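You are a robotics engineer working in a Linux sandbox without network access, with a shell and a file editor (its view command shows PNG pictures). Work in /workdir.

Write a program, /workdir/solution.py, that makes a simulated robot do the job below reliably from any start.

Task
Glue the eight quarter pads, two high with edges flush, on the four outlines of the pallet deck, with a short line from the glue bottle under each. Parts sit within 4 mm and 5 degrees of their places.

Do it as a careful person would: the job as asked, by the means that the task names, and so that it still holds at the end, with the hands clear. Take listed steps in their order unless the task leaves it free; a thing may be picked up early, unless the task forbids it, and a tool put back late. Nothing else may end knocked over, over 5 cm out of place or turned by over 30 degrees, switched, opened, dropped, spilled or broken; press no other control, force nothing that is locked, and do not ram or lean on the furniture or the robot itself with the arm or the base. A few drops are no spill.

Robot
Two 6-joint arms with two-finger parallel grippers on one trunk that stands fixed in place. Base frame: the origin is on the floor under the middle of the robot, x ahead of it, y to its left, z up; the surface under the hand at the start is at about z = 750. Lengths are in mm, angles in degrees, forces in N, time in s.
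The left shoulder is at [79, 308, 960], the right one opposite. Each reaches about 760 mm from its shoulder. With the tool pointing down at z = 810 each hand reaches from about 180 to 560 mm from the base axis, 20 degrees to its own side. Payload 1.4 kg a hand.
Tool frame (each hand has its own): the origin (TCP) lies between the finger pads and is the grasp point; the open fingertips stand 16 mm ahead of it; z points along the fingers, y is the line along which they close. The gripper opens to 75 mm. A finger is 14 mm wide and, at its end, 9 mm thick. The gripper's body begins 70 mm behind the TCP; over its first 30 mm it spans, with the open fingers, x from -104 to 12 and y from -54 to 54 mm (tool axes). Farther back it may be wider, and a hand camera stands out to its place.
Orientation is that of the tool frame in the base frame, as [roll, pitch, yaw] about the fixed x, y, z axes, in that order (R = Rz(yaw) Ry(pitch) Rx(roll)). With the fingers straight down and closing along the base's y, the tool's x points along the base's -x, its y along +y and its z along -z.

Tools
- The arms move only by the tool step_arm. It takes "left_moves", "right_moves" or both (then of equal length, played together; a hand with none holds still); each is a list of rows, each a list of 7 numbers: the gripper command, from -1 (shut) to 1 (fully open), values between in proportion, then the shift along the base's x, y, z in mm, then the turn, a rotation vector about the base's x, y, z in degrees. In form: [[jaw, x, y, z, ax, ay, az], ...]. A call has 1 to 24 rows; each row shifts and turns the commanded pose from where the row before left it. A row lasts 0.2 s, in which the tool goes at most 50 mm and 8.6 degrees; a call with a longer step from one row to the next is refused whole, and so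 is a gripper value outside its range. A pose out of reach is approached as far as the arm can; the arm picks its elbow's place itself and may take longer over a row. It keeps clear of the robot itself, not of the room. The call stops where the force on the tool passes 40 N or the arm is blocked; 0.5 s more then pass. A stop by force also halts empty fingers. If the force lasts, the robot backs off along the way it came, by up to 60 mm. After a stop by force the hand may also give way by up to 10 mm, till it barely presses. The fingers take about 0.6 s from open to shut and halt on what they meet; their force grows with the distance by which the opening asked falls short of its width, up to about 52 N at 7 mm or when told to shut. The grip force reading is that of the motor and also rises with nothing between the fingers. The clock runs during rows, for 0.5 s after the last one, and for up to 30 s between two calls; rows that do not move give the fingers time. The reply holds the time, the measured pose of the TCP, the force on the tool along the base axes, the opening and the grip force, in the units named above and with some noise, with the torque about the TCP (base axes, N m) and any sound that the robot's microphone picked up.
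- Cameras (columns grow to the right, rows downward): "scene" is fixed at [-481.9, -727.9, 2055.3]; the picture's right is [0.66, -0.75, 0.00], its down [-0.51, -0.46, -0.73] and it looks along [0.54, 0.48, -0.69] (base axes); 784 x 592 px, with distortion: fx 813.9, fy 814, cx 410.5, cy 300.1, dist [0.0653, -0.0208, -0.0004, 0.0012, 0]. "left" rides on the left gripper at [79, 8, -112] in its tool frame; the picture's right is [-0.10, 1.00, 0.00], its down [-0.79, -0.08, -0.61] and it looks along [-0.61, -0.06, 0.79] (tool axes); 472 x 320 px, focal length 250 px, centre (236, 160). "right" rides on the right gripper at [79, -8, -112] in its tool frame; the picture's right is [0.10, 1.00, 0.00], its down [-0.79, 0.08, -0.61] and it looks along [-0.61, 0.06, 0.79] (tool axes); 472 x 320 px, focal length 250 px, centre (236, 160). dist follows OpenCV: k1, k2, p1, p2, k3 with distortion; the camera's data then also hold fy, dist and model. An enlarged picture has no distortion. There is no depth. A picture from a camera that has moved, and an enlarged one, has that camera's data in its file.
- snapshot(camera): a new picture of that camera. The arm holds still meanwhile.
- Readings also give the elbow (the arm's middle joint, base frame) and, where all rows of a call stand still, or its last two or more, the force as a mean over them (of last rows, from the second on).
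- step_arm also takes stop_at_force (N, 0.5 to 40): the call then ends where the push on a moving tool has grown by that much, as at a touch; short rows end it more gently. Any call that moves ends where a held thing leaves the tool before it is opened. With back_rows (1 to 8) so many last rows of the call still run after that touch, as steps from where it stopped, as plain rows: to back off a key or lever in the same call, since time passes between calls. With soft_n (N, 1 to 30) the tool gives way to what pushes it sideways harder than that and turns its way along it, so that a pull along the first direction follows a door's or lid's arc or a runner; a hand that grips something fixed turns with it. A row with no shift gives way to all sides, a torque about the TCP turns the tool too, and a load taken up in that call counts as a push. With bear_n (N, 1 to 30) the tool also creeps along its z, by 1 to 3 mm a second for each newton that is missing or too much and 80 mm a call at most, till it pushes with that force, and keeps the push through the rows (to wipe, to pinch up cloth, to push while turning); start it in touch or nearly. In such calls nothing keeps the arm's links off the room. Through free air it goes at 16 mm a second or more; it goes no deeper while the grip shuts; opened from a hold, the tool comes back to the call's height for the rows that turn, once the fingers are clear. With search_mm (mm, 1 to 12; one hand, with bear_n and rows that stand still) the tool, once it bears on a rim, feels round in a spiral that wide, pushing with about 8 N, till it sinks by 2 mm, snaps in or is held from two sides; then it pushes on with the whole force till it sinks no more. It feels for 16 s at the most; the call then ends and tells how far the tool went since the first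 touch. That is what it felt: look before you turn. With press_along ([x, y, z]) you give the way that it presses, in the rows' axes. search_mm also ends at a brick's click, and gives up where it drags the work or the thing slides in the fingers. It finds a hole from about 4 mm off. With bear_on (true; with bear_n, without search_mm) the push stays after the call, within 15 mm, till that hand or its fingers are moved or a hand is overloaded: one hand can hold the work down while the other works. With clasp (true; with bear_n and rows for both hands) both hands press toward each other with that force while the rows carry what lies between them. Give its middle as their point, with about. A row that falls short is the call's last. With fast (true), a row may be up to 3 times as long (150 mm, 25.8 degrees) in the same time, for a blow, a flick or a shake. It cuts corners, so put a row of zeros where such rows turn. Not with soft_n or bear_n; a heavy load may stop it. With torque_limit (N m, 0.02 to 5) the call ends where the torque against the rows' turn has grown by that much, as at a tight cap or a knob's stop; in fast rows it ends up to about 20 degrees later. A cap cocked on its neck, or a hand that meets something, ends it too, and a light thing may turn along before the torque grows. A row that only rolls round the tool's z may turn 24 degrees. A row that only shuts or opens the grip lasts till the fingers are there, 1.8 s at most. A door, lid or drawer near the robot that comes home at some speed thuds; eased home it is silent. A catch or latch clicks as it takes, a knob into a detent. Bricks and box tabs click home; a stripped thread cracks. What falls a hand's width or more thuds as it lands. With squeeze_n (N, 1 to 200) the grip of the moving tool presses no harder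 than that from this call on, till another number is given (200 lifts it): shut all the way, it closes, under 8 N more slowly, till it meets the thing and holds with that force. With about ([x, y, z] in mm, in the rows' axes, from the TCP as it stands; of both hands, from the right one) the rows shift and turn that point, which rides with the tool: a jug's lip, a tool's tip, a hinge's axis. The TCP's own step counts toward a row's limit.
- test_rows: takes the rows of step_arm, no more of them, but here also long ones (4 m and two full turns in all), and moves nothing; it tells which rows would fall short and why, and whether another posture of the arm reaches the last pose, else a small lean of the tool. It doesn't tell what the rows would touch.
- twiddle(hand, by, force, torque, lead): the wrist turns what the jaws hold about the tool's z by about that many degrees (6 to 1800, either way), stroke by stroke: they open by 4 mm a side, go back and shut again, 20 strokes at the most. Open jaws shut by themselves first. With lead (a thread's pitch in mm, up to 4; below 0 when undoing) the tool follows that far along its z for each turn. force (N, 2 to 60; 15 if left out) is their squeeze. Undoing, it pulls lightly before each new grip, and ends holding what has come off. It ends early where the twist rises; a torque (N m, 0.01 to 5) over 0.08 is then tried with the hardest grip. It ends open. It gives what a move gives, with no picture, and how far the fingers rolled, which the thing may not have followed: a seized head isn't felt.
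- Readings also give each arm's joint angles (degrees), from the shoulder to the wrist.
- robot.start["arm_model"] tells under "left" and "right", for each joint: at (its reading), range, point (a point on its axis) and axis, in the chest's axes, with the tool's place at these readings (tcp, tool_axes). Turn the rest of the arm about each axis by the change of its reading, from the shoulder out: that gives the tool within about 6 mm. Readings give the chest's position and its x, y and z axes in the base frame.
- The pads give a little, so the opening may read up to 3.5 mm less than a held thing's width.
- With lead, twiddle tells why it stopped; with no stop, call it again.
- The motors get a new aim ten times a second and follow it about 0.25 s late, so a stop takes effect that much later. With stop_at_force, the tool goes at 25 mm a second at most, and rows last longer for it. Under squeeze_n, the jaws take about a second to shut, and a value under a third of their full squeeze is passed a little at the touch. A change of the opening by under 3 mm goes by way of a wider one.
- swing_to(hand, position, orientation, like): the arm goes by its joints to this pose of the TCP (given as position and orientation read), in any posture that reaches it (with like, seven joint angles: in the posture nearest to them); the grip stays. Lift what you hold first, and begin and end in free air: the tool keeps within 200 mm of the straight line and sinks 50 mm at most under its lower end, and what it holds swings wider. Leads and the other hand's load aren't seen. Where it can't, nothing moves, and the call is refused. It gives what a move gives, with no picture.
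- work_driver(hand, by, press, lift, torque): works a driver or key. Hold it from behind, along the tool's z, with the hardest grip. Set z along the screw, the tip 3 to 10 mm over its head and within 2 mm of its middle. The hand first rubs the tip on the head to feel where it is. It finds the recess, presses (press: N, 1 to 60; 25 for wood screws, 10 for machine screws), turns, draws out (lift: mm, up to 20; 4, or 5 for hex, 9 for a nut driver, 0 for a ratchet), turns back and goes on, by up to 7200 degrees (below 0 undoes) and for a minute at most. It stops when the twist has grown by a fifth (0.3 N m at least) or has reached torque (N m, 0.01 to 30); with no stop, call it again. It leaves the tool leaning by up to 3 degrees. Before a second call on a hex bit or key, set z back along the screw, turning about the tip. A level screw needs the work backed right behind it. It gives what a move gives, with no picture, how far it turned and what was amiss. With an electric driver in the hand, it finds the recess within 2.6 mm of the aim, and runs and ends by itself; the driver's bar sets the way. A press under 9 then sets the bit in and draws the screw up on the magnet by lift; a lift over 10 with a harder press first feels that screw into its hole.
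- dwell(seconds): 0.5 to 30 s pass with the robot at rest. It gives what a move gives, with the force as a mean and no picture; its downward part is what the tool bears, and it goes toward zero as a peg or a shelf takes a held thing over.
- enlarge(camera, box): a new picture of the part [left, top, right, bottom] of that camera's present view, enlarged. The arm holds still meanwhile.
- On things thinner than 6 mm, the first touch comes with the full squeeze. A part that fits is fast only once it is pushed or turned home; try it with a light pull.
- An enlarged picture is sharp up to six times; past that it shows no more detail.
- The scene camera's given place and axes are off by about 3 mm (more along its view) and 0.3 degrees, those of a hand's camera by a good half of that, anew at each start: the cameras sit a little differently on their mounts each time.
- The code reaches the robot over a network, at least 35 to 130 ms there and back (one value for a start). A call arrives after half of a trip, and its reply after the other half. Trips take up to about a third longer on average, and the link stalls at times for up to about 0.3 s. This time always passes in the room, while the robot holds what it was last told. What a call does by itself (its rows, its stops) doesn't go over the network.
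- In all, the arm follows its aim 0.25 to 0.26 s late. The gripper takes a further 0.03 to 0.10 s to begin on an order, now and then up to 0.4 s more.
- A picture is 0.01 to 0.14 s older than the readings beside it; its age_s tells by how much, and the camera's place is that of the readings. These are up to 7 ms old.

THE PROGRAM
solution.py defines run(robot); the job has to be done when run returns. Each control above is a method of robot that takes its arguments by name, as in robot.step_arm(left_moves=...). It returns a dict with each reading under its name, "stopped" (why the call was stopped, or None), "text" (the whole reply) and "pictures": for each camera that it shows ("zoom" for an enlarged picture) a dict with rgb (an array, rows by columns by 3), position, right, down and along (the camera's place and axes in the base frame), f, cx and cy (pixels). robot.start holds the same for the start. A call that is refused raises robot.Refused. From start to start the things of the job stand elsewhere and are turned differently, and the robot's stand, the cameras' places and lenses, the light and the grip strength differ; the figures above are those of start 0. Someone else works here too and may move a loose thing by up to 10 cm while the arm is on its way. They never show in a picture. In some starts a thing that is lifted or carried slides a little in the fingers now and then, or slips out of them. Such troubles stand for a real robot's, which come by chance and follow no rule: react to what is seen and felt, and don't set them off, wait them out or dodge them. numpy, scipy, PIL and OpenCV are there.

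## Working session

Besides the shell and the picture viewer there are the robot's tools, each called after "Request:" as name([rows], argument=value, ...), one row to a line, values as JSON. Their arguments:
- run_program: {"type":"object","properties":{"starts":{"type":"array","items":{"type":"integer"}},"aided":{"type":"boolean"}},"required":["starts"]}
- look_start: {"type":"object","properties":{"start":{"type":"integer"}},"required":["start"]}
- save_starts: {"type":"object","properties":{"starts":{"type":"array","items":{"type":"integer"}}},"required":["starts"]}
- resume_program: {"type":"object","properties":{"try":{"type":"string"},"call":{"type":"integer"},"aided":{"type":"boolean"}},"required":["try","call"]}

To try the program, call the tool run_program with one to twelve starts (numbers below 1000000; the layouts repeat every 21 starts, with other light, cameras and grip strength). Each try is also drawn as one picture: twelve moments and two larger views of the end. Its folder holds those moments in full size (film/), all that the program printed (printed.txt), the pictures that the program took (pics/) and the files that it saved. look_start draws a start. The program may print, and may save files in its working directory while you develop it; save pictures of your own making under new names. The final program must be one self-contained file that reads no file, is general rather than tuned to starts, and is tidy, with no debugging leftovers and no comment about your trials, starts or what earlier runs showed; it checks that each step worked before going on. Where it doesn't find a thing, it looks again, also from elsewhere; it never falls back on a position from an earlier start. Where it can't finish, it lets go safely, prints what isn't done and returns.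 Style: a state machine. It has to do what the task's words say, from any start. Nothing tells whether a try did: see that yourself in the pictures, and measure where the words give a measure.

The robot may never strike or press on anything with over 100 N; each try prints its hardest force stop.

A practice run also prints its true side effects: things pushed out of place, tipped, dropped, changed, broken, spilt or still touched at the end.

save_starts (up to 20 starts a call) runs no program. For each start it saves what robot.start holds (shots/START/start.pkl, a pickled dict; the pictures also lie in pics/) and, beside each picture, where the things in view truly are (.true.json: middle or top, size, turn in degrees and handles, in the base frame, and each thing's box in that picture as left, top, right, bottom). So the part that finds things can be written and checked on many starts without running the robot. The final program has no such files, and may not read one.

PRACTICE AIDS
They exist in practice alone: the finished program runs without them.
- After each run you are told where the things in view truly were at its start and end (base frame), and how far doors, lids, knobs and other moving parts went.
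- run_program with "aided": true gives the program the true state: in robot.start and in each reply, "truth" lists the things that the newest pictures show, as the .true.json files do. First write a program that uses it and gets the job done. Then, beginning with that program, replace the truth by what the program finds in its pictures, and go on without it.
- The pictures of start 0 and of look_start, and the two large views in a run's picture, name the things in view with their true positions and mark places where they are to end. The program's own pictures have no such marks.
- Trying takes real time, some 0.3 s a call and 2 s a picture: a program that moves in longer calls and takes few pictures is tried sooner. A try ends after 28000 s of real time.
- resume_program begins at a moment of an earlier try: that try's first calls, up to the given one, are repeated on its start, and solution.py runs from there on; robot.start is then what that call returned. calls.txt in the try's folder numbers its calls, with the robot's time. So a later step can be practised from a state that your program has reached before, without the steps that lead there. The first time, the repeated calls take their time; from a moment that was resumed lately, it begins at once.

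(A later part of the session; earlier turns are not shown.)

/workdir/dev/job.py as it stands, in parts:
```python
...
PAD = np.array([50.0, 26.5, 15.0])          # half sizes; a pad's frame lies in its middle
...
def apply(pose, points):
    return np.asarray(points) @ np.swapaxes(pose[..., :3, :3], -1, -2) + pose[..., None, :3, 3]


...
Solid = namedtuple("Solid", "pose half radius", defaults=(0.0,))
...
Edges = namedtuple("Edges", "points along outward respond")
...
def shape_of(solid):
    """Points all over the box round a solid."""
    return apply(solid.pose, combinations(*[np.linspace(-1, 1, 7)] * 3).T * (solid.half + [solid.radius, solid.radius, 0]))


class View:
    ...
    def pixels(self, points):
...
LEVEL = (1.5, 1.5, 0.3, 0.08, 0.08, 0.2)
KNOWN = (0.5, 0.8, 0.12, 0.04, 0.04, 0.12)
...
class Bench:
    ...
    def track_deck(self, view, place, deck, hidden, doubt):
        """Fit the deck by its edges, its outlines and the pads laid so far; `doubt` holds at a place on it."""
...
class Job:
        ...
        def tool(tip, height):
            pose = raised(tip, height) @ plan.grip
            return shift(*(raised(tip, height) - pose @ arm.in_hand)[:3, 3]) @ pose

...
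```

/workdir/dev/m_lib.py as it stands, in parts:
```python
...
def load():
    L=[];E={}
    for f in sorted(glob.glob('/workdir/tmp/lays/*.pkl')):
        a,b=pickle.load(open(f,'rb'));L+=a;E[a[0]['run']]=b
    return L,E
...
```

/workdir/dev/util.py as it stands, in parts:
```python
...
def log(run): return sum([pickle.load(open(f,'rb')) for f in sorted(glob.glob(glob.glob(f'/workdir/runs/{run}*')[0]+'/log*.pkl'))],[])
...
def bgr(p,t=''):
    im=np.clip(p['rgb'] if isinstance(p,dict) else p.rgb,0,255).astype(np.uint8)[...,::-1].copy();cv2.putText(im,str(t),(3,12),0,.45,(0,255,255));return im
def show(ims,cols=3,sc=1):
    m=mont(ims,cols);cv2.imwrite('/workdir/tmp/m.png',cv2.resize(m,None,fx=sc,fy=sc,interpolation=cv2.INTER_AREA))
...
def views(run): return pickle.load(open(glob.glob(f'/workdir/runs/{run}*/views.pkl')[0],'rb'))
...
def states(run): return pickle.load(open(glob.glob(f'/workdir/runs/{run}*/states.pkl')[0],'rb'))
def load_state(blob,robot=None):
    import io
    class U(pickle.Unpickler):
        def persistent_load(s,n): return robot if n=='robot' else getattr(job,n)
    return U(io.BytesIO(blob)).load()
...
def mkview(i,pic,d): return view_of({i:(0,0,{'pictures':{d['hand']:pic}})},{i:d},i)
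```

Request:
run_program(starts=[63,71,66,73,75,60,61,76,49,72,50,42], aided=true)

```text
start 63: the program ran to its end; ended at 1023 s after 554 calls; force stops 0; side effects: none; picture: runs/041_start63/film.png
truly, at the start (base frame, mm): quarter pad middle [353.0, -152.0, 765.0], turned 53.0 degrees; quarter pad middle [382.0, 396.0, 765.0], turned -126.0 degrees; quarter pad middle [452.0, -242.0, 765.0], turned 92.0 degrees; quarter pad middle [637.0, 153.0, 765.0], turned 180.0 degrees; quarter pad middle [550.0, -166.0, 765.0], turned -70.0 degrees; quarter pad middle [515.0, 412.0, 765.0], turned 123.0 degrees; quarter pad middle [694.0, -111.0, 765.0], turned 11.0 degrees; quarter pad middle [634.0, 294.0, 765.0], turned 85.0 degrees; short wall middle [364.0, 655.0, 808.0], turned -90.0 degrees; short wall middle [397.0, 655.0, 808.0], turned -90.0 degrees; white divider middle [430.0, 655.0, 800.0], turned -90.0 degrees; long wall middle [463.0, 655.0, 808.0], turned -90.0 degrees; long wall middle [496.0, 655.0, 808.0], turned -90.0 degrees; corner post middle [595.0, 590.0, 821.0], turned 180.0 degrees; pallet deck middle [465.0, 120.0, 765.0], turned -90.0 degrees; corner protector middle [495.0, -452.0, 830.0], turned 10.0 degrees
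truly, at the end (base frame, mm): quarter pad middle [526.0, 208.0, 819.0], turned 90.0 degrees; quarter pad middle [528.0, 31.0, 788.0], turned -90.0 degrees; quarter pad middle [404.0, 31.0, 788.0], turned -90.0 degrees; quarter pad middle [404.0, 208.0, 789.0], turned 90.0 degrees; quarter pad middle [527.0, 32.0, 818.0], turned 90.0 degrees; quarter pad middle [528.0, 209.0, 788.0], turned -90.0 degrees; quarter pad middle [404.0, 31.0, 819.0], turned 90.0 degrees; quarter pad middle [405.0, 208.0, 819.0], turned -90.0 degrees; short wall middle [364.0, 655.0, 808.0], turned -90.0 degrees; short wall middle [397.0, 655.0, 808.0], turned -90.0 degrees; white divider middle [430.0, 655.0, 800.0], turned -90.0 degrees; long wall middle [463.0, 655.0, 808.0], turned -90.0 degrees; corner protector middle [495.0, -452.0, 830.0], turned 10.0 degrees; long wall middle [496.0, 655.0, 808.0], turned -90.0 degrees
gauge_pad: can't make out the pad in the fingers
take_bottle: the bottle doesn't sit right in the fingers
All eight pads are glued on.
cpu 94 time 1023

start 71: the program ran to its end; ended at 852 s after 457 calls; force stops 0; side effects: none; picture: runs/041_start71/film.png
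truly, at the start (base frame, mm): quarter pad middle [360.0, -286.0, 765.0], turned 21.0 degrees; quarter pad middle [357.0, 260.0, 765.0], turned 56.0 degrees; quarter pad middle [465.0, -266.0, 765.0], turned -85.0 degrees; quarter pad middle [493.0, 265.0, 765.0], turned -118.0 degrees; quarter pad middle [561.0, -244.0, 765.0], turned -70.0 degrees; quarter pad middle [620.0, 282.0, 765.0], turned -137.0 degrees; quarter pad middle [676.0, -210.0, 765.0], turned 131.0 degrees; quarter pad middle [651.0, 114.0, 765.0], turned -14.0 degrees; short wall middle [364.0, 555.0, 808.0], turned -90.0 degrees; short wall middle [397.0, 555.0, 808.0], turned -90.0 degrees; white divider middle [430.0, 555.0, 800.0], turned -90.0 degrees; long wall middle [463.0, 555.0, 808.0], turned -90.0 degrees; long wall middle [496.0, 555.0, 808.0], turned -90.0 degrees; corner post middle [595.0, 490.0, 821.0], turned 180.0 degrees; corner post middle [595.0, 550.0, 821.0], turned 90.0 degrees; corner protector middle [495.0, -552.0, 830.0], turned 10.0 degrees
truly, at the end (base frame, mm): quarter pad middle [404.0, -69.0, 788.0], turned 90.0 degrees; quarter pad middle [403.0, 107.0, 818.0], turned -90.0 degrees; quarter pad middle [403.0, -68.0, 819.0], turned 90.0 degrees; quarter pad middle [405.0, 106.0, 788.0], turned 90.0 degrees; quarter pad middle [525.0, -69.0, 788.0], turned 90.0 degrees; quarter pad middle [526.0, 108.0, 788.0], turned 90.0 degrees; quarter pad middle [526.0, -68.0, 818.0], turned -90.0 degrees; quarter pad middle [526.0, 107.0, 819.0], turned -90.0 degrees; short wall middle [364.0, 555.0, 808.0], turned -90.0 degrees; short wall middle [397.0, 555.0, 808.0], turned -90.0 degrees; white divider middle [430.0, 555.0, 800.0], turned -90.0 degrees; corner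 protector middle [495.0, -552.0, 830.0], turned 10.0 degrees; long wall middle [463.0, 555.0, 808.0], turned -90.0 degrees; long wall middle [496.0, 555.0, 808.0], turned -90.0 degrees
All eight pads are glued on.
cpu 68 time 852

start 66: the program ran to its end; ended at 1011 s after 568 calls; force stops 0; side effects: none; picture: runs/041_start66/film.png
truly, at the start (base frame, mm): quarter pad middle [351.0, -212.0, 765.0], turned -87.0 degrees; quarter pad middle [382.0, 452.0, 765.0], turned 118.0 degrees; quarter pad middle [442.0, -180.0, 765.0], turned 107.0 degrees; quarter pad middle [662.0, 191.0, 765.0], turned 65.0 degrees; quarter pad middle [541.0, -122.0, 765.0], turned -88.0 degrees; quarter pad middle [507.0, 480.0, 765.0], turned 81.0 degrees; quarter pad middle [704.0, -144.0, 765.0], turned 78.0 degrees; quarter pad middle [667.0, 486.0, 765.0], turned 31.0 degrees; short wall middle [364.0, 655.0, 808.0], turned -90.0 degrees; short wall middle [397.0, 655.0, 808.0], turned -90.0 degrees; white divider middle [430.0, 655.0, 800.0], turned -90.0 degrees; corner protector middle [495.0, -452.0, 830.0], turned 10.0 degrees; long wall middle [463.0, 655.0, 808.0], turned -90.0 degrees; long wall middle [496.0, 655.0, 808.0], turned -90.0 degrees; corner post middle [595.0, 590.0, 821.0], turned 180.0 degrees; pallet deck middle [465.0, 120.0, 765.0], turned -90.0 degrees
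truly, at the end (base frame, mm): quarter pad middle [404.0, 33.0, 819.0], turned -90.0 degrees; quarter pad middle [405.0, 209.0, 788.0], turned 91.0 degrees; quarter pad middle [405.0, 34.0, 788.0], turned 90.0 degrees; quarter pad middle [404.0, 211.0, 819.0], turned -90.0 degrees; quarter pad middle [529.0, 34.0, 788.0], turned -90.0 degrees; quarter pad middle [528.0, 33.0, 819.0], turned -90.0 degrees; quarter pad middle [529.0, 209.0, 819.0], turned -90.0 degrees; quarter pad middle [526.0, 210.0, 789.0], turned -90.0 degrees; short wall middle [364.0, 655.0, 808.0], turned -90.0 degrees; short wall middle [397.0, 655.0, 808.0], turned -90.0 degrees; white divider middle [430.0, 655.0, 800.0], turned -90.0 degrees; corner protector middle [495.0, -452.0, 830.0], turned 10.0 degrees; long wall middle [463.0, 655.0, 808.0], turned -90.0 degrees; long wall middle [496.0, 655.0, 808.0], turned -90.0 degrees
All eight pads are glued on.
cpu 81 time 1010

start 73: the program ran to its end; ended at 886 s after 497 calls; force stops 1, the hardest at 40 N; side effects: none; picture: runs/041_start73/film.png
truly, at the start (base frame, mm): quarter pad middle [394.0, -283.0, 765.0], turned -179.0 degrees; quarter pad middle [382.0, 416.0, 765.0], turned 89.0 degrees; quarter pad middle [482.0, -171.0, 765.0], turned -178.0 degrees; quarter pad middle [475.0, 370.0, 765.0], turned -101.0 degrees; quarter pad middle [552.0, -271.0, 765.0], turned 1.0 degrees; quarter pad middle [656.0, 320.0, 765.0], turned -102.0 degrees; quarter pad middle [648.0, -140.0, 765.0], turned 175.0 degrees; quarter pad middle [673.0, 116.0, 765.0], turned -145.0 degrees; short wall middle [364.0, 605.0, 808.0], turned -90.0 degrees; short wall middle [397.0, 605.0, 808.0], turned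 -90.0 degrees; white divider middle [430.0, 605.0, 800.0], turned -90.0 degrees; long wall middle [463.0, 605.0, 808.0], turned -90.0 degrees; long wall middle [496.0, 605.0, 808.0], turned -90.0 degrees; corner protector middle [495.0, -502.0, 830.0], turned 10.0 degrees; corner post middle [595.0, 540.0, 821.0], turned 180.0 degrees; corner post middle [595.0, 600.0, 821.0], turned 90.0 degrees
truly, at the end (base frame, mm): quarter pad middle [403.0, -17.0, 788.0], turned -90.0 degrees; quarter pad middle [527.0, 160.0, 788.0], turned -90.0 degrees; quarter pad middle [526.0, -17.0, 819.0], turned -90.0 degrees; quarter pad middle [403.0, -18.0, 819.0], turned 90.0 degrees; quarter pad middle [405.0, 160.0, 788.0], turned 90.0 degrees; quarter pad middle [528.0, 159.0, 819.0], turned 90.0 degrees; quarter pad middle [527.0, -17.0, 788.0], turned -90.0 degrees; quarter pad middle [405.0, 158.0, 819.0], turned -90.0 degrees; short wall middle [364.0, 605.0, 808.0], turned -90.0 degrees; short wall middle [397.0, 605.0, 808.0], turned -90.0 degrees; white divider middle [430.0, 605.0, 800.0], turned -90.0 degrees; long wall middle [463.0, 605.0, 808.0], turned -90.0 degrees; corner protector middle [495.0, -502.0, 830.0], turned 10.0 degrees; long wall middle [496.0, 605.0, 808.0], turned -90.0 degrees
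pick: the fingers don't get down
set_down: the left arm was stopped: stopped in row 1 (left hand): the force on the tool passed its limit at 40 N (the readings are from after the stop); the commanded pose is now the measured one
All eight pads are glued on.
cpu 86 time 886

start 75: the program ran to its end; ended at 963 s after 503 calls; force stops 0; side effects: none; picture: runs/041_start75/film.png
truly, at the start (base frame, mm): quarter pad middle [402.0, -309.0, 765.0], turned 160.0 degrees; quarter pad middle [433.0, 403.0, 765.0], turned -75.0 degrees; quarter pad middle [389.0, -188.0, 765.0], turned 88.0 degrees; quarter pad middle [548.0, 300.0, 765.0], turned -40.0 degrees; quarter pad middle [577.0, -231.0, 765.0], turned -134.0 degrees; quarter pad middle [668.0, 345.0, 765.0], turned 107.0 degrees; quarter pad middle [759.0, -145.0, 765.0], turned -148.0 degrees; quarter pad middle [666.0, 95.0, 765.0], turned -73.0 degrees; short wall middle [364.0, 605.0, 808.0], turned -90.0 degrees; short wall middle [397.0, 605.0, 808.0], turned -90.0 degrees; white divider middle [430.0, 605.0, 800.0], turned -90.0 degrees; long wall middle [463.0, 605.0, 808.0], turned -90.0 degrees; long wall middle [496.0, 605.0, 808.0], turned -90.0 degrees; corner post middle [595.0, 540.0, 821.0], turned 180.0 degrees; corner protector middle [495.0, -502.0, 830.0], turned 10.0 degrees; corner post middle [595.0, 600.0, 821.0], turned 90.0 degrees
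truly, at the end (base frame, mm): quarter pad middle [404.0, -19.0, 819.0], turned -90.0 degrees; quarter pad middle [528.0, 158.0, 789.0], turned 90.0 degrees; quarter pad middle [405.0, -20.0, 788.0], turned 90.0 degrees; quarter pad middle [404.0, 157.0, 788.0], turned -90.0 degrees; quarter pad middle [528.0, -18.0, 788.0], turned -90.0 degrees; quarter pad middle [403.0, 158.0, 818.0], turned -90.0 degrees; quarter pad middle [528.0, -17.0, 819.0], turned -90.0 degrees; quarter pad middle [528.0, 157.0, 820.0], turned 90.0 degrees; short wall middle [364.0, 605.0, 808.0], turned -90.0 degrees; short wall middle [397.0, 605.0, 808.0], turned -90.0 degrees; white divider middle [430.0, 605.0, 800.0], turned -90.0 degrees; corner protector middle [495.0, -502.0, 830.0], turned 10.0 degrees; long wall middle [463.0, 605.0, 808.0], turned -90.0 degrees; long wall middle [496.0, 605.0, 808.0], turned -90.0 degrees
All eight pads are glued on.
cpu 76 time 962

start 60: the program ran to its end; ended at 923 s after 527 calls; force stops 0; side effects: none; picture: runs/041_start60/film.png
truly, at the start (base frame, mm): quarter pad middle [312.0, -137.0, 765.0], turned -106.0 degrees; quarter pad middle [321.0, 442.0, 765.0], turned -88.0 degrees; quarter pad middle [426.0, -181.0, 765.0], turned -88.0 degrees; quarter pad middle [410.0, 347.0, 765.0], turned -80.0 degrees; quarter pad middle [504.0, -161.0, 765.0], turned -85.0 degrees; quarter pad middle [654.0, 143.0, 765.0], turned 121.0 degrees; quarter pad middle [724.0, -8.0, 765.0], turned -96.0 degrees; quarter pad middle [524.0, 458.0, 765.0], turned 9.0 degrees; short wall middle [314.0, 655.0, 808.0], turned -90.0 degrees; short wall middle [347.0, 655.0, 808.0], turned -90.0 degrees; white divider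 middle [380.0, 655.0, 800.0], turned -90.0 degrees; long wall middle [413.0, 655.0, 808.0], turned -90.0 degrees; long wall middle [446.0, 655.0, 808.0], turned -90.0 degrees; corner protector middle [445.0, -452.0, 830.0], turned 10.0 degrees; corner post middle [545.0, 590.0, 821.0], turned 180.0 degrees; corner post middle [545.0, 650.0, 821.0], turned 90.0 degrees
truly, at the end (base frame, mm): quarter pad middle [354.0, 32.0, 788.0], turned -90.0 degrees; quarter pad middle [353.0, 210.0, 819.0], turned 90.0 degrees; quarter pad middle [353.0, 32.0, 818.0], turned -90.0 degrees; quarter pad middle [353.0, 210.0, 788.0], turned 90.0 degrees; quarter pad middle [477.0, 34.0, 789.0], turned -90.0 degrees; quarter pad middle [477.0, 208.0, 820.0], turned -90.0 degrees; quarter pad middle [478.0, 34.0, 820.0], turned -90.0 degrees; quarter pad middle [477.0, 207.0, 789.0], turned -90.0 degrees; short wall middle [314.0, 655.0, 808.0], turned -90.0 degrees; short wall middle [347.0, 655.0, 808.0], turned -90.0 degrees; corner protector middle [445.0, -452.0, 830.0], turned 10.0 degrees; white divider middle [380.0, 655.0, 800.0], turned -90.0 degrees; long wall middle [413.0, 655.0, 808.0], turned -90.0 degrees; long wall middle [446.0, 655.0, 808.0], turned -90.0 degrees; skew-cut single-ply offcut middle [572.0, -642.0, 925.0], turned 51.0 degrees
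All eight pads are glued on.
cpu 68 time 923

start 61: the program ran to its end; ended at 818 s after 419 calls; force stops 0; side effects: none; picture: runs/041_start61/film.png
truly, at the start (base frame, mm): quarter pad middle [321.0, -128.0, 765.0], turned 124.0 degrees; quarter pad middle [327.0, 440.0, 765.0], turned -78.0 degrees; quarter pad middle [455.0, -162.0, 765.0], turned 26.0 degrees; quarter pad middle [417.0, 443.0, 765.0], turned -91.0 degrees; quarter pad middle [656.0, -252.0, 765.0], turned -126.0 degrees; quarter pad middle [555.0, 392.0, 765.0], turned -76.0 degrees; quarter pad middle [631.0, -102.0, 765.0], turned -126.0 degrees; quarter pad middle [603.0, 243.0, 765.0], turned -97.0 degrees; short wall middle [314.0, 655.0, 808.0], turned -90.0 degrees; short wall middle [347.0, 655.0, 808.0], turned -90.0 degrees; corner protector middle [445.0, -452.0, 830.0], turned 10.0 degrees; white divider middle [380.0, 655.0, 800.0], turned -90.0 degrees; long wall middle [413.0, 655.0, 808.0], turned -90.0 degrees; long wall middle [446.0, 655.0, 808.0], turned -90.0 degrees; corner post middle [545.0, 590.0, 821.0], turned 180.0 degrees; corner post middle [545.0, 650.0, 821.0], turned 90.0 degrees
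truly, at the end (base frame, mm): quarter pad middle [352.0, 32.0, 788.0], turned -90.0 degrees; quarter pad middle [353.0, 210.0, 788.0], turned -90.0 degrees; quarter pad middle [353.0, 33.0, 819.0], turned 90.0 degrees; quarter pad middle [476.0, 208.0, 788.0], turned 90.0 degrees; quarter pad middle [476.0, 33.0, 818.0], turned -90.0 degrees; quarter pad middle [353.0, 210.0, 819.0], turned 90.0 degrees; quarter pad middle [475.0, 34.0, 788.0], turned -90.0 degrees; quarter pad middle [477.0, 208.0, 819.0], turned 90.0 degrees; short wall middle [347.0, 655.0, 808.0], turned -90.0 degrees; corner protector middle [445.0, -452.0, 830.0], turned 10.0 degrees; white divider middle [380.0, 655.0, 800.0], turned -90.0 degrees; long wall middle [413.0, 655.0, 808.0], turned -90.0 degrees; long wall middle [446.0, 655.0, 808.0], turned -90.0 degrees; skew-cut single-ply offcut middle [572.0, -642.0, 925.0], turned 51.0 degrees; corner post middle [545.0, 590.0, 821.0], turned 180.0 degrees; corner post middle [545.0, 650.0, 821.0], turned 90.0 degrees
All eight pads are glued on.
cpu 61 time 818

start 76: the program ran to its end; ended at 896 s after 493 calls; force stops 0; side effects: none; picture: runs/041_start76/film.png
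truly, at the start (base frame, mm): quarter pad middle [389.0, -256.0, 765.0], turned 164.0 degrees; quarter pad middle [323.0, 408.0, 765.0], turned 98.0 degrees; quarter pad middle [364.0, -111.0, 765.0], turned 63.0 degrees; quarter pad middle [411.0, 394.0, 765.0], turned -92.0 degrees; quarter pad middle [604.0, -227.0, 765.0], turned 29.0 degrees; quarter pad middle [493.0, 389.0, 765.0], turned -84.0 degrees; quarter pad middle [609.0, -66.0, 765.0], turned -87.0 degrees; quarter pad middle [508.0, 489.0, 765.0], turned 1.0 degrees; corner protector middle [445.0, -452.0, 830.0], turned 10.0 degrees; short wall middle [314.0, 655.0, 808.0], turned -90.0 degrees; short wall middle [347.0, 655.0, 808.0], turned -90.0 degrees; white divider middle [380.0, 655.0, 800.0], turned -90.0 degrees; long wall middle [413.0, 655.0, 808.0], turned -90.0 degrees; long wall middle [446.0, 655.0, 808.0], turned -90.0 degrees; corner post middle [545.0, 590.0, 821.0], turned 180.0 degrees; corner post middle [545.0, 650.0, 821.0], turned 90.0 degrees
truly, at the end (base frame, mm): quarter pad middle [354.0, 31.0, 819.0], turned -90.0 degrees; quarter pad middle [478.0, 207.0, 788.0], turned -90.0 degrees; quarter pad middle [354.0, 30.0, 789.0], turned 90.0 degrees; quarter pad middle [355.0, 207.0, 819.0], turned 90.0 degrees; quarter pad middle [477.0, 32.0, 788.0], turned 90.0 degrees; quarter pad middle [354.0, 207.0, 789.0], turned -90.0 degrees; quarter pad middle [479.0, 31.0, 818.0], turned -90.0 degrees; quarter pad middle [476.0, 207.0, 819.0], turned 90.0 degrees; short wall middle [314.0, 655.0, 808.0], turned -90.0 degrees; short wall middle [347.0, 655.0, 808.0], turned -90.0 degrees; corner protector middle [445.0, -452.0, 830.0], turned 10.0 degrees; white divider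 middle [380.0, 655.0, 800.0], turned -90.0 degrees; long wall middle [413.0, 655.0, 808.0], turned -90.0 degrees; long wall middle [446.0, 655.0, 808.0], turned -90.0 degrees; skew-cut single-ply offcut middle [572.0, -642.0, 925.0], turned 51.0 degrees; corner post middle [545.0, 590.0, 821.0], turned 180.0 degrees
take_bottle: the bottle doesn't sit right in the fingers
All eight pads are glued on.
cpu 57 time 896

start 49: the program ran to its end; ended at 790 s after 449 calls; force stops 0; side effects: none; picture: runs/041_start49/film.png
truly, at the start (base frame, mm): quarter pad middle [422.0, 112.0, 765.0], turned 148.0 degrees; quarter pad middle [48.0, 481.0, 765.0], turned 149.0 degrees; quarter pad middle [593.0, 127.0, 765.0], turned -141.0 degrees; quarter pad middle [104.0, 554.0, 765.0], turned -39.0 degrees; quarter pad middle [553.0, 241.0, 765.0], turned -36.0 degrees; quarter pad middle [260.0, 598.0, 765.0], turned 7.0 degrees; quarter pad middle [560.0, 526.0, 765.0], turned -37.0 degrees; quarter pad middle [385.0, 554.0, 765.0], turned -138.0 degrees; corner post middle [74.0, 766.0, 821.0], turned -135.0 degrees; pallet deck middle [315.0, 343.0, 765.0], turned -45.0 degrees; long wall middle [-42.0, 743.0, 808.0], turned -45.0 degrees; long wall middle [-65.0, 720.0, 808.0], turned -45.0 degrees; corner post middle [31.0, 810.0, 821.0], turned 135.0 degrees; white divider middle [-88.0, 697.0, 800.0], turned -45.0 degrees; short wall middle [-112.0, 673.0, 808.0], turned -45.0 degrees; short wall middle [-135.0, 650.0, 808.0], turned -45.0 degrees
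truly, at the end (base frame, mm): quarter pad middle [344.0, 255.0, 823.0], turned 130.0 degrees; quarter pad middle [232.0, 391.0, 791.0], turned -50.0 degrees; quarter pad middle [326.0, 469.0, 830.0], turned 130.0 degrees; quarter pad middle [346.0, 256.0, 792.0], turned 130.0 degrees; quarter pad middle [438.0, 333.0, 831.0], turned -50.0 degrees; quarter pad middle [326.0, 471.0, 800.0], turned -50.0 degrees; quarter pad middle [231.0, 391.0, 822.0], turned -50.0 degrees; quarter pad middle [439.0, 334.0, 800.0], turned 129.0 degrees; pallet deck middle [337.0, 363.0, 773.0], turned -50.0 degrees; corner post middle [74.0, 766.0, 821.0], turned -135.0 degrees; foam-tipped glue bottle middle [504.0, 406.0, 839.0], turned -51.0 degrees; leaflet middle [409.0, 780.0, 883.0], turned -47.0 degrees; long wall middle [-42.0, 743.0, 808.0], turned -45.0 degrees; long wall middle [-65.0, 720.0, 808.0], turned -45.0 degrees; corner post middle [31.0, 810.0, 821.0], turned 135.0 degrees; white divider middle [-88.0, 697.0, 800.0], turned -45.0 degrees
All eight pads are glued on.
cpu 40 time 790

start 72: the program ran to its end; ended at 775 s after 453 calls; force stops 0; side effects: none; picture: runs/041_start72/film.png
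truly, at the start (base frame, mm): quarter pad middle [374.0, 134.0, 765.0], turned 170.0 degrees; quarter pad middle [39.0, 506.0, 765.0], turned -167.0 degrees; quarter pad middle [493.0, 167.0, 765.0], turned -32.0 degrees; quarter pad middle [93.0, 613.0, 765.0], turned -58.0 degrees; quarter pad middle [528.0, 245.0, 765.0], turned -45.0 degrees; quarter pad middle [316.0, 593.0, 765.0], turned -61.0 degrees; quarter pad middle [564.0, 532.0, 765.0], turned 23.0 degrees; quarter pad middle [156.0, 717.0, 765.0], turned -41.0 degrees; pallet deck middle [279.0, 378.0, 765.0], turned -45.0 degrees; foam-tipped glue bottle middle [470.0, 442.0, 839.0], turned -45.0 degrees; leaflet middle [359.0, 812.0, 883.0], turned -36.0 degrees
truly, at the end (base frame, mm): quarter pad middle [318.0, 290.0, 822.0], turned 129.0 degrees; quarter pad middle [320.0, 291.0, 792.0], turned 129.0 degrees; quarter pad middle [416.0, 368.0, 801.0], turned -51.0 degrees; quarter pad middle [305.0, 505.0, 801.0], turned -51.0 degrees; quarter pad middle [208.0, 426.0, 822.0], turned -51.0 degrees; quarter pad middle [304.0, 503.0, 832.0], turned -51.0 degrees; quarter pad middle [210.0, 428.0, 792.0], turned -51.0 degrees; quarter pad middle [415.0, 366.0, 832.0], turned 129.0 degrees; pallet deck middle [315.0, 398.0, 773.0], turned -51.0 degrees; foam-tipped glue bottle middle [468.0, 442.0, 839.0], turned -45.0 degrees; leaflet middle [359.0, 812.0, 883.0], turned -36.0 degrees; corner post middle [39.0, 802.0, 821.0], turned -135.0 degrees; long wall middle [-77.0, 779.0, 808.0], turned -45.0 degrees; long wall middle [-100.0, 755.0, 808.0], turned -45.0 degrees; corner post middle [-4.0, 845.0, 821.0], turned 135.0 degrees; white divider middle [-124.0, 732.0, 800.0], turned -45.0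 degrees
All eight pads are glued on.
cpu 43 time 775

start 50: the program ran to its end; ended at 866 s after 477 calls; force stops 0; side effects: none; picture: runs/041_start50/film.png
truly, at the start (base frame, mm): quarter pad middle [360.0, -286.0, 765.0], turned 21.0 degrees; quarter pad middle [357.0, 260.0, 765.0], turned 56.0 degrees; quarter pad middle [465.0, -266.0, 765.0], turned -85.0 degrees; quarter pad middle [493.0, 265.0, 765.0], turned -118.0 degrees; quarter pad middle [561.0, -244.0, 765.0], turned -70.0 degrees; quarter pad middle [620.0, 282.0, 765.0], turned -137.0 degrees; quarter pad middle [676.0, -210.0, 765.0], turned 131.0 degrees; quarter pad middle [651.0, 114.0, 765.0], turned -14.0 degrees; short wall middle [364.0, 555.0, 808.0], turned -90.0 degrees; short wall middle [397.0, 555.0, 808.0], turned -90.0 degrees; white divider middle [430.0, 555.0, 800.0], turned -90.0 degrees; long wall middle [463.0, 555.0, 808.0], turned -90.0 degrees; long wall middle [496.0, 555.0, 808.0], turned -90.0 degrees; corner protector middle [495.0, -552.0, 830.0], turned 10.0 degrees; corner post middle [595.0, 490.0, 821.0], turned 180.0 degrees; corner post middle [595.0, 550.0, 821.0], turned 90.0 degrees
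truly, at the end (base frame, mm): quarter pad middle [403.0, -68.0, 788.0], turned 90.0 degrees; quarter pad middle [403.0, 107.0, 788.0], turned -90.0 degrees; quarter pad middle [402.0, -68.0, 819.0], turned 90.0 degrees; quarter pad middle [400.0, 107.0, 818.0], turned 90.0 degrees; quarter pad middle [526.0, -68.0, 788.0], turned 90.0 degrees; quarter pad middle [523.0, 112.0, 788.0], turned 89.0 degrees; quarter pad middle [527.0, -68.0, 818.0], turned -90.0 degrees; quarter pad middle [524.0, 110.0, 818.0], turned -91.0 degrees; short wall middle [364.0, 555.0, 808.0], turned -90.0 degrees; short wall middle [397.0, 555.0, 808.0], turned -90.0 degrees; white divider middle [430.0, 555.0, 800.0], turned -90.0 degrees; long wall middle [463.0, 555.0, 808.0], turned -90.0 degrees; corner protector middle [495.0, -552.0, 830.0], turned 10.0 degrees; long wall middle [496.0, 555.0, 808.0], turned -90.0 degrees
All eight pads are glued on.
cpu 80 time 866

start 42: the program ran to its end; ended at 862 s after 478 calls; force stops 0; side effects: none; picture: runs/041_start42/film.png
truly, at the start (base frame, mm): quarter pad middle [353.0, -152.0, 765.0], turned 53.0 degrees; quarter pad middle [382.0, 396.0, 765.0], turned -126.0 degrees; quarter pad middle [452.0, -242.0, 765.0], turned 92.0 degrees; quarter pad middle [637.0, 153.0, 765.0], turned 180.0 degrees; quarter pad middle [550.0, -166.0, 765.0], turned -70.0 degrees; quarter pad middle [515.0, 412.0, 765.0], turned 123.0 degrees; quarter pad middle [694.0, -111.0, 765.0], turned 11.0 degrees; quarter pad middle [634.0, 294.0, 765.0], turned 85.0 degrees; short wall middle [364.0, 655.0, 808.0], turned -90.0 degrees; short wall middle [397.0, 655.0, 808.0], turned -90.0 degrees; white divider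 middle [430.0, 655.0, 800.0], turned -90.0 degrees; long wall middle [463.0, 655.0, 808.0], turned -90.0 degrees; long wall middle [496.0, 655.0, 808.0], turned -90.0 degrees; corner post middle [595.0, 590.0, 821.0], turned 180.0 degrees; pallet deck middle [465.0, 120.0, 765.0], turned -90.0 degrees; corner protector middle [495.0, -452.0, 830.0], turned 10.0 degrees
truly, at the end (base frame, mm): quarter pad middle [528.0, 210.0, 818.0], turned 90.0 degrees; quarter pad middle [406.0, 209.0, 789.0], turned 90.0 degrees; quarter pad middle [405.0, 34.0, 788.0], turned -90.0 degrees; quarter pad middle [527.0, 33.0, 788.0], turned 90.0 degrees; quarter pad middle [528.0, 35.0, 819.0], turned 90.0 degrees; quarter pad middle [528.0, 209.0, 788.0], turned -90.0 degrees; quarter pad middle [405.0, 34.0, 819.0], turned 90.0 degrees; quarter pad middle [405.0, 208.0, 819.0], turned -90.0 degrees; white divider middle [430.0, 655.0, 800.0], turned -90.0 degrees; long wall middle [463.0, 655.0, 808.0], turned -90.0 degrees; corner protector middle [495.0, -452.0, 830.0], turned 10.0 degrees; long wall middle [496.0, 655.0, 808.0], turned -90.0 degrees
All eight pads are glued on.
cpu 65 time 862
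```

```bash
cd /workdir/dev; cat > t41.py <<'E'
"collect the landing views of aided runs, with the truth"
from util import *
import os
out=[]
for d in sorted(sum([glob.glob(f'../runs/{a}*') for a in sys.argv[2:]],[])):
    run=os.path.basename(d);L=log(run);S=states(run);VS=views(run);keys=sorted(S)
    T=[(i,r['truth']) for i,(n,k,r) in enumerate(L) if 'truth' in r and n=='snapshot']
    decks=[(i,t) for i,tt in T for t in tt if 'deck' in t['name']]
    for n,a in enumerate(keys):
        if S[a][0]=='bring_pad':
            e=next((k for k in keys[n+1:] if S[k][0] not in ('lower_pad',)),None)
            if e is None or S[e][0]!='fix_pad': continue
            c=next(k for k in keys if k>e);c2=next(k for k in keys if k>c)
            calls=[i for i in sorted(VS) if a<i<=e];after=[i for i in sorted(VS) if c<i<=c2]
            out.append(dict(run=run,call=a,job=S[a][1],end=S[e][1],views=[(i,L[i][2]['pictures'][VS[i]['hand']],VS[i]) for i in calls],
               gauge=(a,L[a][2]['pictures'][VS[a]['hand']],VS[a]) if a in VS else None,after=[(i,L[i][2]['pictures'][VS[i]['hand']],VS[i]) for i in after],
               truth={i:L[i][2].get('truth') for i in [a]+calls+after},deck=min(decks,key=lambda x:abs(x[0]-e)) if decks else None))
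pickle.dump(out,open('../tmp/'+sys.argv[1],'wb'));print(len(out))
for c in out[:1]: print(c['deck']);print(c['truth'][c['views'][-1][0]])
E
python t41.py landings41.pkl 041; grep -n "sight\|laid\|== pick" ../runs/041_start50/trace.txt | cut -c1-170 | tail -62
```

```text
96
(144, {'name': 'pallet deck', 'centre': [465.0, 121.0, 765.0], 'size': [300.0, 200.0, 15.0], 'yaw': -90.0, 'tilt': 0, 'foot_top_z': [758.0, 773.0]})
[{'name': 'quarter pad', 'centre': [353.0, -152.0, 765.0], 'size': [100.0, 53.0, 30.0], 'yaw': 53.0, 'tilt': 0, 'foot_top_z': [750.0, 780.0]}, {'name': 'quarter pad', 'centre': [382.0, 396.0, 765.0], 'size': [100.0, 53.0, 30.0], 'yaw': -126.0, 'tilt': 0, 'foot_top_z': [750.0, 780.0]}, {'name': 'quarter pad', 'centre': [452.0, -242.0, 765.0], 'size': [100.0, 53.0, 30.0], 'yaw': 92.0, 'tilt': 0, 'foot_top_z': [750.0, 780.0]}, {'name': 'quarter pad', 'centre': [637.0, 153.0, 765.0], 'size': [100.0, 53.0, 30.0], 'yaw': 180.0, 'tilt': 0, 'foot_top_z': [750.0, 780.0]}, {'name': 'quarter pad', 'centre': [550.0, -166.0, 765.0], 'size': [100.0, 53.0, 30.0], 'yaw': -70.0, 'tilt': 0, 'foot_top_z': [750.0, 780.0]}, {'name': 'quarter pad', 'centre': [527.0, 209.0, 788.0], 'size': [100.0, 53.0, 30.0], 'yaw': -90.0, 'tilt': 0, 'foot_top_z': [773.0, 803.0]}, {'name': 'quarter pad', 'centre': [694.0, -111.0, 765.0], 'size': [100.0, 53.0, 30.0], 'yaw': 11.0, 'tilt': 0, 'foot_top_z': [750.0, 780.0]}, {'name': 'quarter pad', 'centre': [634.0, 294.0, 765.0], 'size': [100.0, 53.0, 30.0], 'yaw': 85.0, 'tilt': 0, 'foot_top_z': [750.0, 780.0]}, {'name': 'pallet deck', 'centre': [465.0, 121.0, 765.0], 'size': [300.0, 200.0, 15.0], 'yaw': -90.0, 'tilt': 0, 'foot_top_z': [758.0, 773.0]}, {'name': 'foam-tipped glue bottle', 'centre': [644.0, 31.0, 839.0], 'size': [42.0, 42.0, 142.0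], 'yaw': -88.0, 'tilt': 0, 'foot_top_z': [768.0, 910.0]}, {'name': 'leaflet', 'centre': [832.0, 210.0, 883.0], 'size': [420.0, 193.0, 265.0], 'yaw': -99.0, 'tilt': 0, 'foot_top_z': [750.0, 1015.0]}, {'name': 'corner protector', 'centre': [495.0, -452.0, 830.0], 'size': [135.0, 135.0, 160.0], 'yaw': 10.0, 'tilt': 0, 'foot_top_z': [750.0, 910.0]}, {'name': 'corner post', 'centre': [595.0, 590.0, 821.0], 'size': [31.0, 31.0, 127.0], 'yaw': 180.0, 'tilt': 0, 'foot_top_z': [758.0, 885.0]}, {'name': 'long wall', 'centre': [496.0, 655.0, 808.0], 'size': [189.0, 10.0, 100.0], 'yaw': -90.0, 'tilt': 0, 'foot_top_z': [758.0, 857.0]}]
28: 243.2 #119   sight [ 3.3  1.9  3.5 -0.1 -0.1 -0.1] 205 207 err [-4.09  1.07 42.05  0.71  0.13  0.3 ]
29: 245.2 #121   sight [ 3.6  2.5  3.4 -0.1 -0.1 -0.1] 146 147 err [-0.06  3.82 10.58  1.15 -0.    0.24]
31: 248.4 #125   sight [ 3.2  2.5  3.3 -0.  -0.1 -0.1] 141 158 err [ 0.86  1.36  3.61  0.52 -0.28  0.09]
32: 257.5 #135   sight [ 3.4  2.8  3.3 -0.1 -0.1 -0.1] 141 166 err [ 0.18 -0.53  1.64  0.08 -0.2   0.11]
34: 270.7 #140 laid 0 [ 0.18 -0.53 15.    0.    0.    0.11]
36: 270.7 #141   sight [ 3.8  3.3  3.7 -0.  -0.3  0. ] 312 359 err 
37: 272.9 #143   sight [ 3.6  1.2  1.8 -0.1 -0.2 -0. ] 349 379 err 
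38: 272.9 #143 == pick right [ 559. -249.] t-10 b-0 r0 y-0 -> 1 19
42: 301.5 #157   sight [-0.1 -1.8  0.  -0.   0.   0.1] 125 126 err [-0.44  3.59 44.46  0.44 -0.1  -0.09]
43: 303.4 #159   sight [-0.  -1.8  0.  -0.   0.   0.1] 67 67 err [-1.82  3.79 11.43  1.37  0.26  0.21]
45: 307.6 #164   sight [ 1.  -1.2  0.2 -0.   0.   0.1] 68 68 err [-2.22  0.45  4.63  0.58  0.51  0.19]
46: 311.8 #169   sight [ 0.2 -0.7  0.2 -0.   0.  -0. ] 64 64 err [ 0.48  0.51 -0.51  0.3  -0.28  0.15]
48: 325.0 #174 laid 1 [ 0.48  0.51 15.    0.    0.    0.15]
50: 325.0 #175   sight [ 0.4 -0.6  0.3  0.1  0.1 -0.1] 154 178 err 
51: 334.2 #178   sight [ 4.   1.2  1.9 -0.2 -0.1 -0.1] 183 187 err 
52: 334.2 #178 == pick right [ 359. -288.] t-0 b-0 r0 y-0 -> 3 1
56: 355.3 #190   sight [ 1.1 -0.2  0.1  0.   0.   0.1] 123 137 err [-0.63 -1.53 46.6   0.03 -0.26 -0.21]
57: 357.5 #192   sight [ 1.2 -0.1  0.1  0.  -0.   0.1] 116 123 err [ 3.64 -3.18  7.63 -0.93 -0.76 -0.02]
59: 361.8 #197   sight [ 1.3  0.9  0.2  0.  -0.   0.1] 101 122 err [ 0.86 -0.49  3.13 -0.42 -0.01 -0.02]
60: 366.2 #202   sight [ 1.3  0.2  0.2  0.  -0.   0.2] 84 104 err [ 0.12 -0.77  0.12 -0.28  0.31 -0.05]
62: 379.5 #207 laid 3 [-0.12  0.77 15.    0.    0.   -0.05]
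64: 379.5 #208   sight [ 2.  -0.1  0.2  0.2  0.1  0. ] 209 218 err 
73: 425.7 #235   sight [0.1 0.3 0.4 0.  0.3 0.1] 222 244 err 
75: 425.7 #235 == pick left [497. 258.] t-0 b-0 r0 y-0 -> 2 3
76: 434.3 #238 == pick left [364. 255.] t-0 b-0 r0 y-0 -> 2 1
80: 450.0 #248   sight [-0.9  1.6  1.7  0.1  0.1  0. ] 97 140 err [ 1.18  0.13 44.38 -0.16 -0.09 -0.02]
81: 452.0 #250   sight [-1.2  1.7  1.7  0.1  0.1 -0. ] 98 140 err [ 2.35  1.74  6.77  1.33 -0.89 -0.09]
83: 456.2 #255   sight [-1.8  1.5 -0.7  0.4  0.2  0.3] 89 138 err [ 0.64  1.18  5.38  0.48 -0.45 -0.29]
84: 462.7 #262   sight [-1.2  4.3 -4.   0.8  0.4  0.4] 77 137 err [ 0.38 -1.87  5.48 -0.24 -0.75 -0.34]
86: 476.0 #267 laid 2 [ 0.38 -1.87 15.    0.    0.   -0.34]
88: 476.0 #268   sight [-1.4  0.2  1.8  0.   0.1 -0. ] 139 212 err 
108: 646.5 #348   sight [ 1.8 -0.8  1.   0.4 -0.1 -0. ] 223 255 err 
110: 648.5 #350   sight [ 0.9 -1.3 -0.1  0.4 -0.   0. ] 300 326 err 
113: 650.7 #352   sight [ 0.8 -0.6  0.8  0.1  0.1 -0.1] 159 210 err 
115: 650.7 #352 == pick left [676. 154.] t35 b24 r0 y-0 -> 0 54
119: 672.9 #365   sight [ 0.9  0.9  2.7 -0.2 -0.1 -0.1] 68 116 err [-0.94 -5.65 34.85 -0.52  0.36  0.28]
120: 674.9 #367   sight [ 3.5  1.1  2.4 -0.2  0.  -0. ] 97 132 err [-2.63  3.04 10.25  1.17 -0.06  0.15]
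122: 678.2 #371   sight [ 4.1  1.6  2.5 -0.2  0.  -0. ] 98 111 err [-0.32  0.66  3.93  0.33 -0.98 -0.01]
123: 680.6 #374   sight [ 4.   1.2  2.5 -0.2  0.  -0.1] 94 105 err [ 0.14 -0.22  0.53 -0.26 -1.25  0.04]
125: 694.1 #379 laid 0 [ 0.14 -0.22 45.    0.    0.    0.04]
127: 694.1 #380   sight [ 3.9  1.9  1.8 -0.3 -0.4  0.1] 112 137 err 
128: 694.1 #380 == pick right [ 627. -258.] t35 b-0 r0 y-0 -> 1 52
132: 717.4 #391   sight [ 1.5 -1.   0.1  0.  -0.   0. ] 62 79 err [ 2.44 -1.66 43.64 -0.26  0.01  0.33]
133: 719.5 #393   sight [ 1.  -0.5  0.1  0.  -0.   0. ] 59 86 err [ 0.74 -2.28 13.79 -1.15 -0.68  0.1 ]
135: 724.8 #399   sight [1.6 0.4 0.7 0.3 0.  0.2] 75 97 err [ 0.76 -0.1   3.34 -0.01 -0.35 -0.07]
136: 729.3 #404   sight [1.8 0.4 0.7 0.3 0.  0.2] 66 89 err [ 0.25 -0.31 -0.6   0.13  0.06 -0.15]
138: 742.7 #409 laid 1 [-0.25  0.31 45.    0.    0.   -0.15]
140: 742.7 #410   sight [ 3.  -0.5  1.3  0.3  0.1 -0.2] 98 115 err 
141: 742.7 #410 == pick left [541. 299.] t10 b-0 r0 y-0 -> 2 23
145: 770.2 #426   sight [ 0.8 -1.3 -0.1  0.  -0.   0.1] 73 92 err [ 0.76  1.95 47.81  0.78 -0.37 -0.36]
146: 772.4 #428   sight [ 0.8 -0.7 -0.6  0.2  0.1 -0.2] 77 91 err [ 1.52  1.35  9.4   0.72 -0.54 -0.19]
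148: 776.8 #433   sight [ 0.7 -0.4 -0.6  0.2  0.1 -0.2] 68 88 err [ 1.39 -0.75  3.62 -0.02 -0.39 -0.11]
149: 781.5 #438   sight [ 0.7 -0.2 -0.5  0.2  0.  -0.2] 69 88 err [ 0.55 -1.71  1.06 -0.23 -0.06 -0.09]
151: 794.9 #443 laid 2 [ 0.55 -1.71 45.    0.    0.   -0.09]
153: 794.9 #444   sight [-0.6 -0.9 -0.2  0.1 -0.2  0.1] 127 145 err 
154: 794.9 #444 == pick right [ 461. -272.] t-0 b-0 r0 y-0 -> 3 2
158: 819.7 #457   sight [ 0.6 -1.6  0.1 -0.   0.  -0.1] 110 122 err [ 1.71 -0.47 47.28  0.14 -0.14 -0.08]
159: 822.0 #459   sight [ 0.7 -1.3  0.1 -0.1  0.  -0.1] 86 104 err [ 2.32 -2.25  9.59 -1.2  -0.98  0.29]
161: 828.2 #466   sight [ 0.1 -1.1  0.1 -0.1  0.  -0.1] 89 104 err [ 0.32 -1.33  2.66 -0.72 -0.36  0.18]
162: 831.2 #469   sight [ 0.5 -0.9  0.1 -0.1  0.  -0.1] 95 103 err [-0.07  0.36 -0.26 -0.22 -0.2   0.21]
164: 844.5 #474 laid 3 [ 0.07 -0.36 45.    0.    0.    0.21]
166: 844.5 #475   sight [ 0.9 -1.7  0.3 -0.3 -0.1 -0.1] 143 159 err 
```

```bash
cd /workdir/dev; cat t35.py; cat > t42.py <<'E'
"overlay of the deck model's edges on landing views: t42 FILE RUN CALL"
from util import *
C=[c for c in pickle.load(open('../tmp/'+sys.argv[1],'rb')) if sys.argv[2] in c['run'] and c['call']<=int(sys.argv[3])]
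c=C[-1];J=load_state(c['job']);E=load_state(c['end']);b=J.bench;spot=J.task.spot;ims=[];deck=b.deck
rec=[];m0=job.measure
def meas(view,pose,e,reach):
    rec.append((pose,e,reach));return m0(view,pose,e,reach)
job.measure=meas
for n,x in enumerate(c['views']):
    v=mkview(*x);hid=[shape_of(Solid(v.tool@E.arm.in_hand,PAD+1))]
    rec.clear();f=b.track_deck(v,spot.place,deck,hid,KNOWN if n else LEVEL);deck=f.pose
    im=cv2.resize(bgr(v,f'{x[0]} {f.found}/{f.shown}'),None,fx=2,fy=2,interpolation=cv2.INTER_CUBIC)
    for pose,e,r in [r for r in rec if r[0] is rec[-1][0]]:
        for k in range(len(e.points)):
            o,_=m0(v,f.pose@spot.place,Edges(e.points[k:k+1],e.along[k:k+1],e.outward[k:k+1],e.respond),2)
            u=(v.pixels(apply(f.pose@spot.place,e.points[k:k+1]))[0]+.25)*2
            cv2.circle(im,(int(u[0]*16),int(u[1]*16)),20,(0,255,0) if len(o) and abs(o[0])<1 else (0,0,255),-1,cv2.LINE_AA,4)
    ims.append(im)
show([ims[0],ims[-1]],2)
E
python t42.py landings41.pkl start50 248
```

```text
from util import *
run=sys.argv[1];L=log(run);VS=views(run);S=states(run);ims=[]
for i in map(int,sys.argv[2:]):
    v=view_of(L,VS,i);im=cv2.resize(bgr(v,i),None,fx=2,fy=2,interpolation=cv2.INTER_CUBIC)
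    k=min(k for k in S if k>=i);J=load_state(S[k][1])
    def d(P,c):
        for u in v.pixels(P).reshape(-1,2): cv2.circle(im,(int((u[0]*2+.5)*16),int((u[1]*2+.5)*16)),14,c,-1,cv2.LINE_AA,4)
    ih=J.arm.in_hand if J.arm.in_hand is not None else v.d['in_hand']
    if ih is not None and v.d['holding']: d(apply(v.tool@ih,held_edges(v,v.tool@ih).points),(0,255,0))
    deck=J.landing.deck if J.landing else J.bench.deck
    for s in J.bench.spots: d(apply(deck@s.place,rim(OUTLINE,8)[0]),(255,0,0))
    d(apply(deck,rim(DECK,10)[0]),(255,0,0))
    ims.append(im[:520,100:844])
show(ims,2)
```

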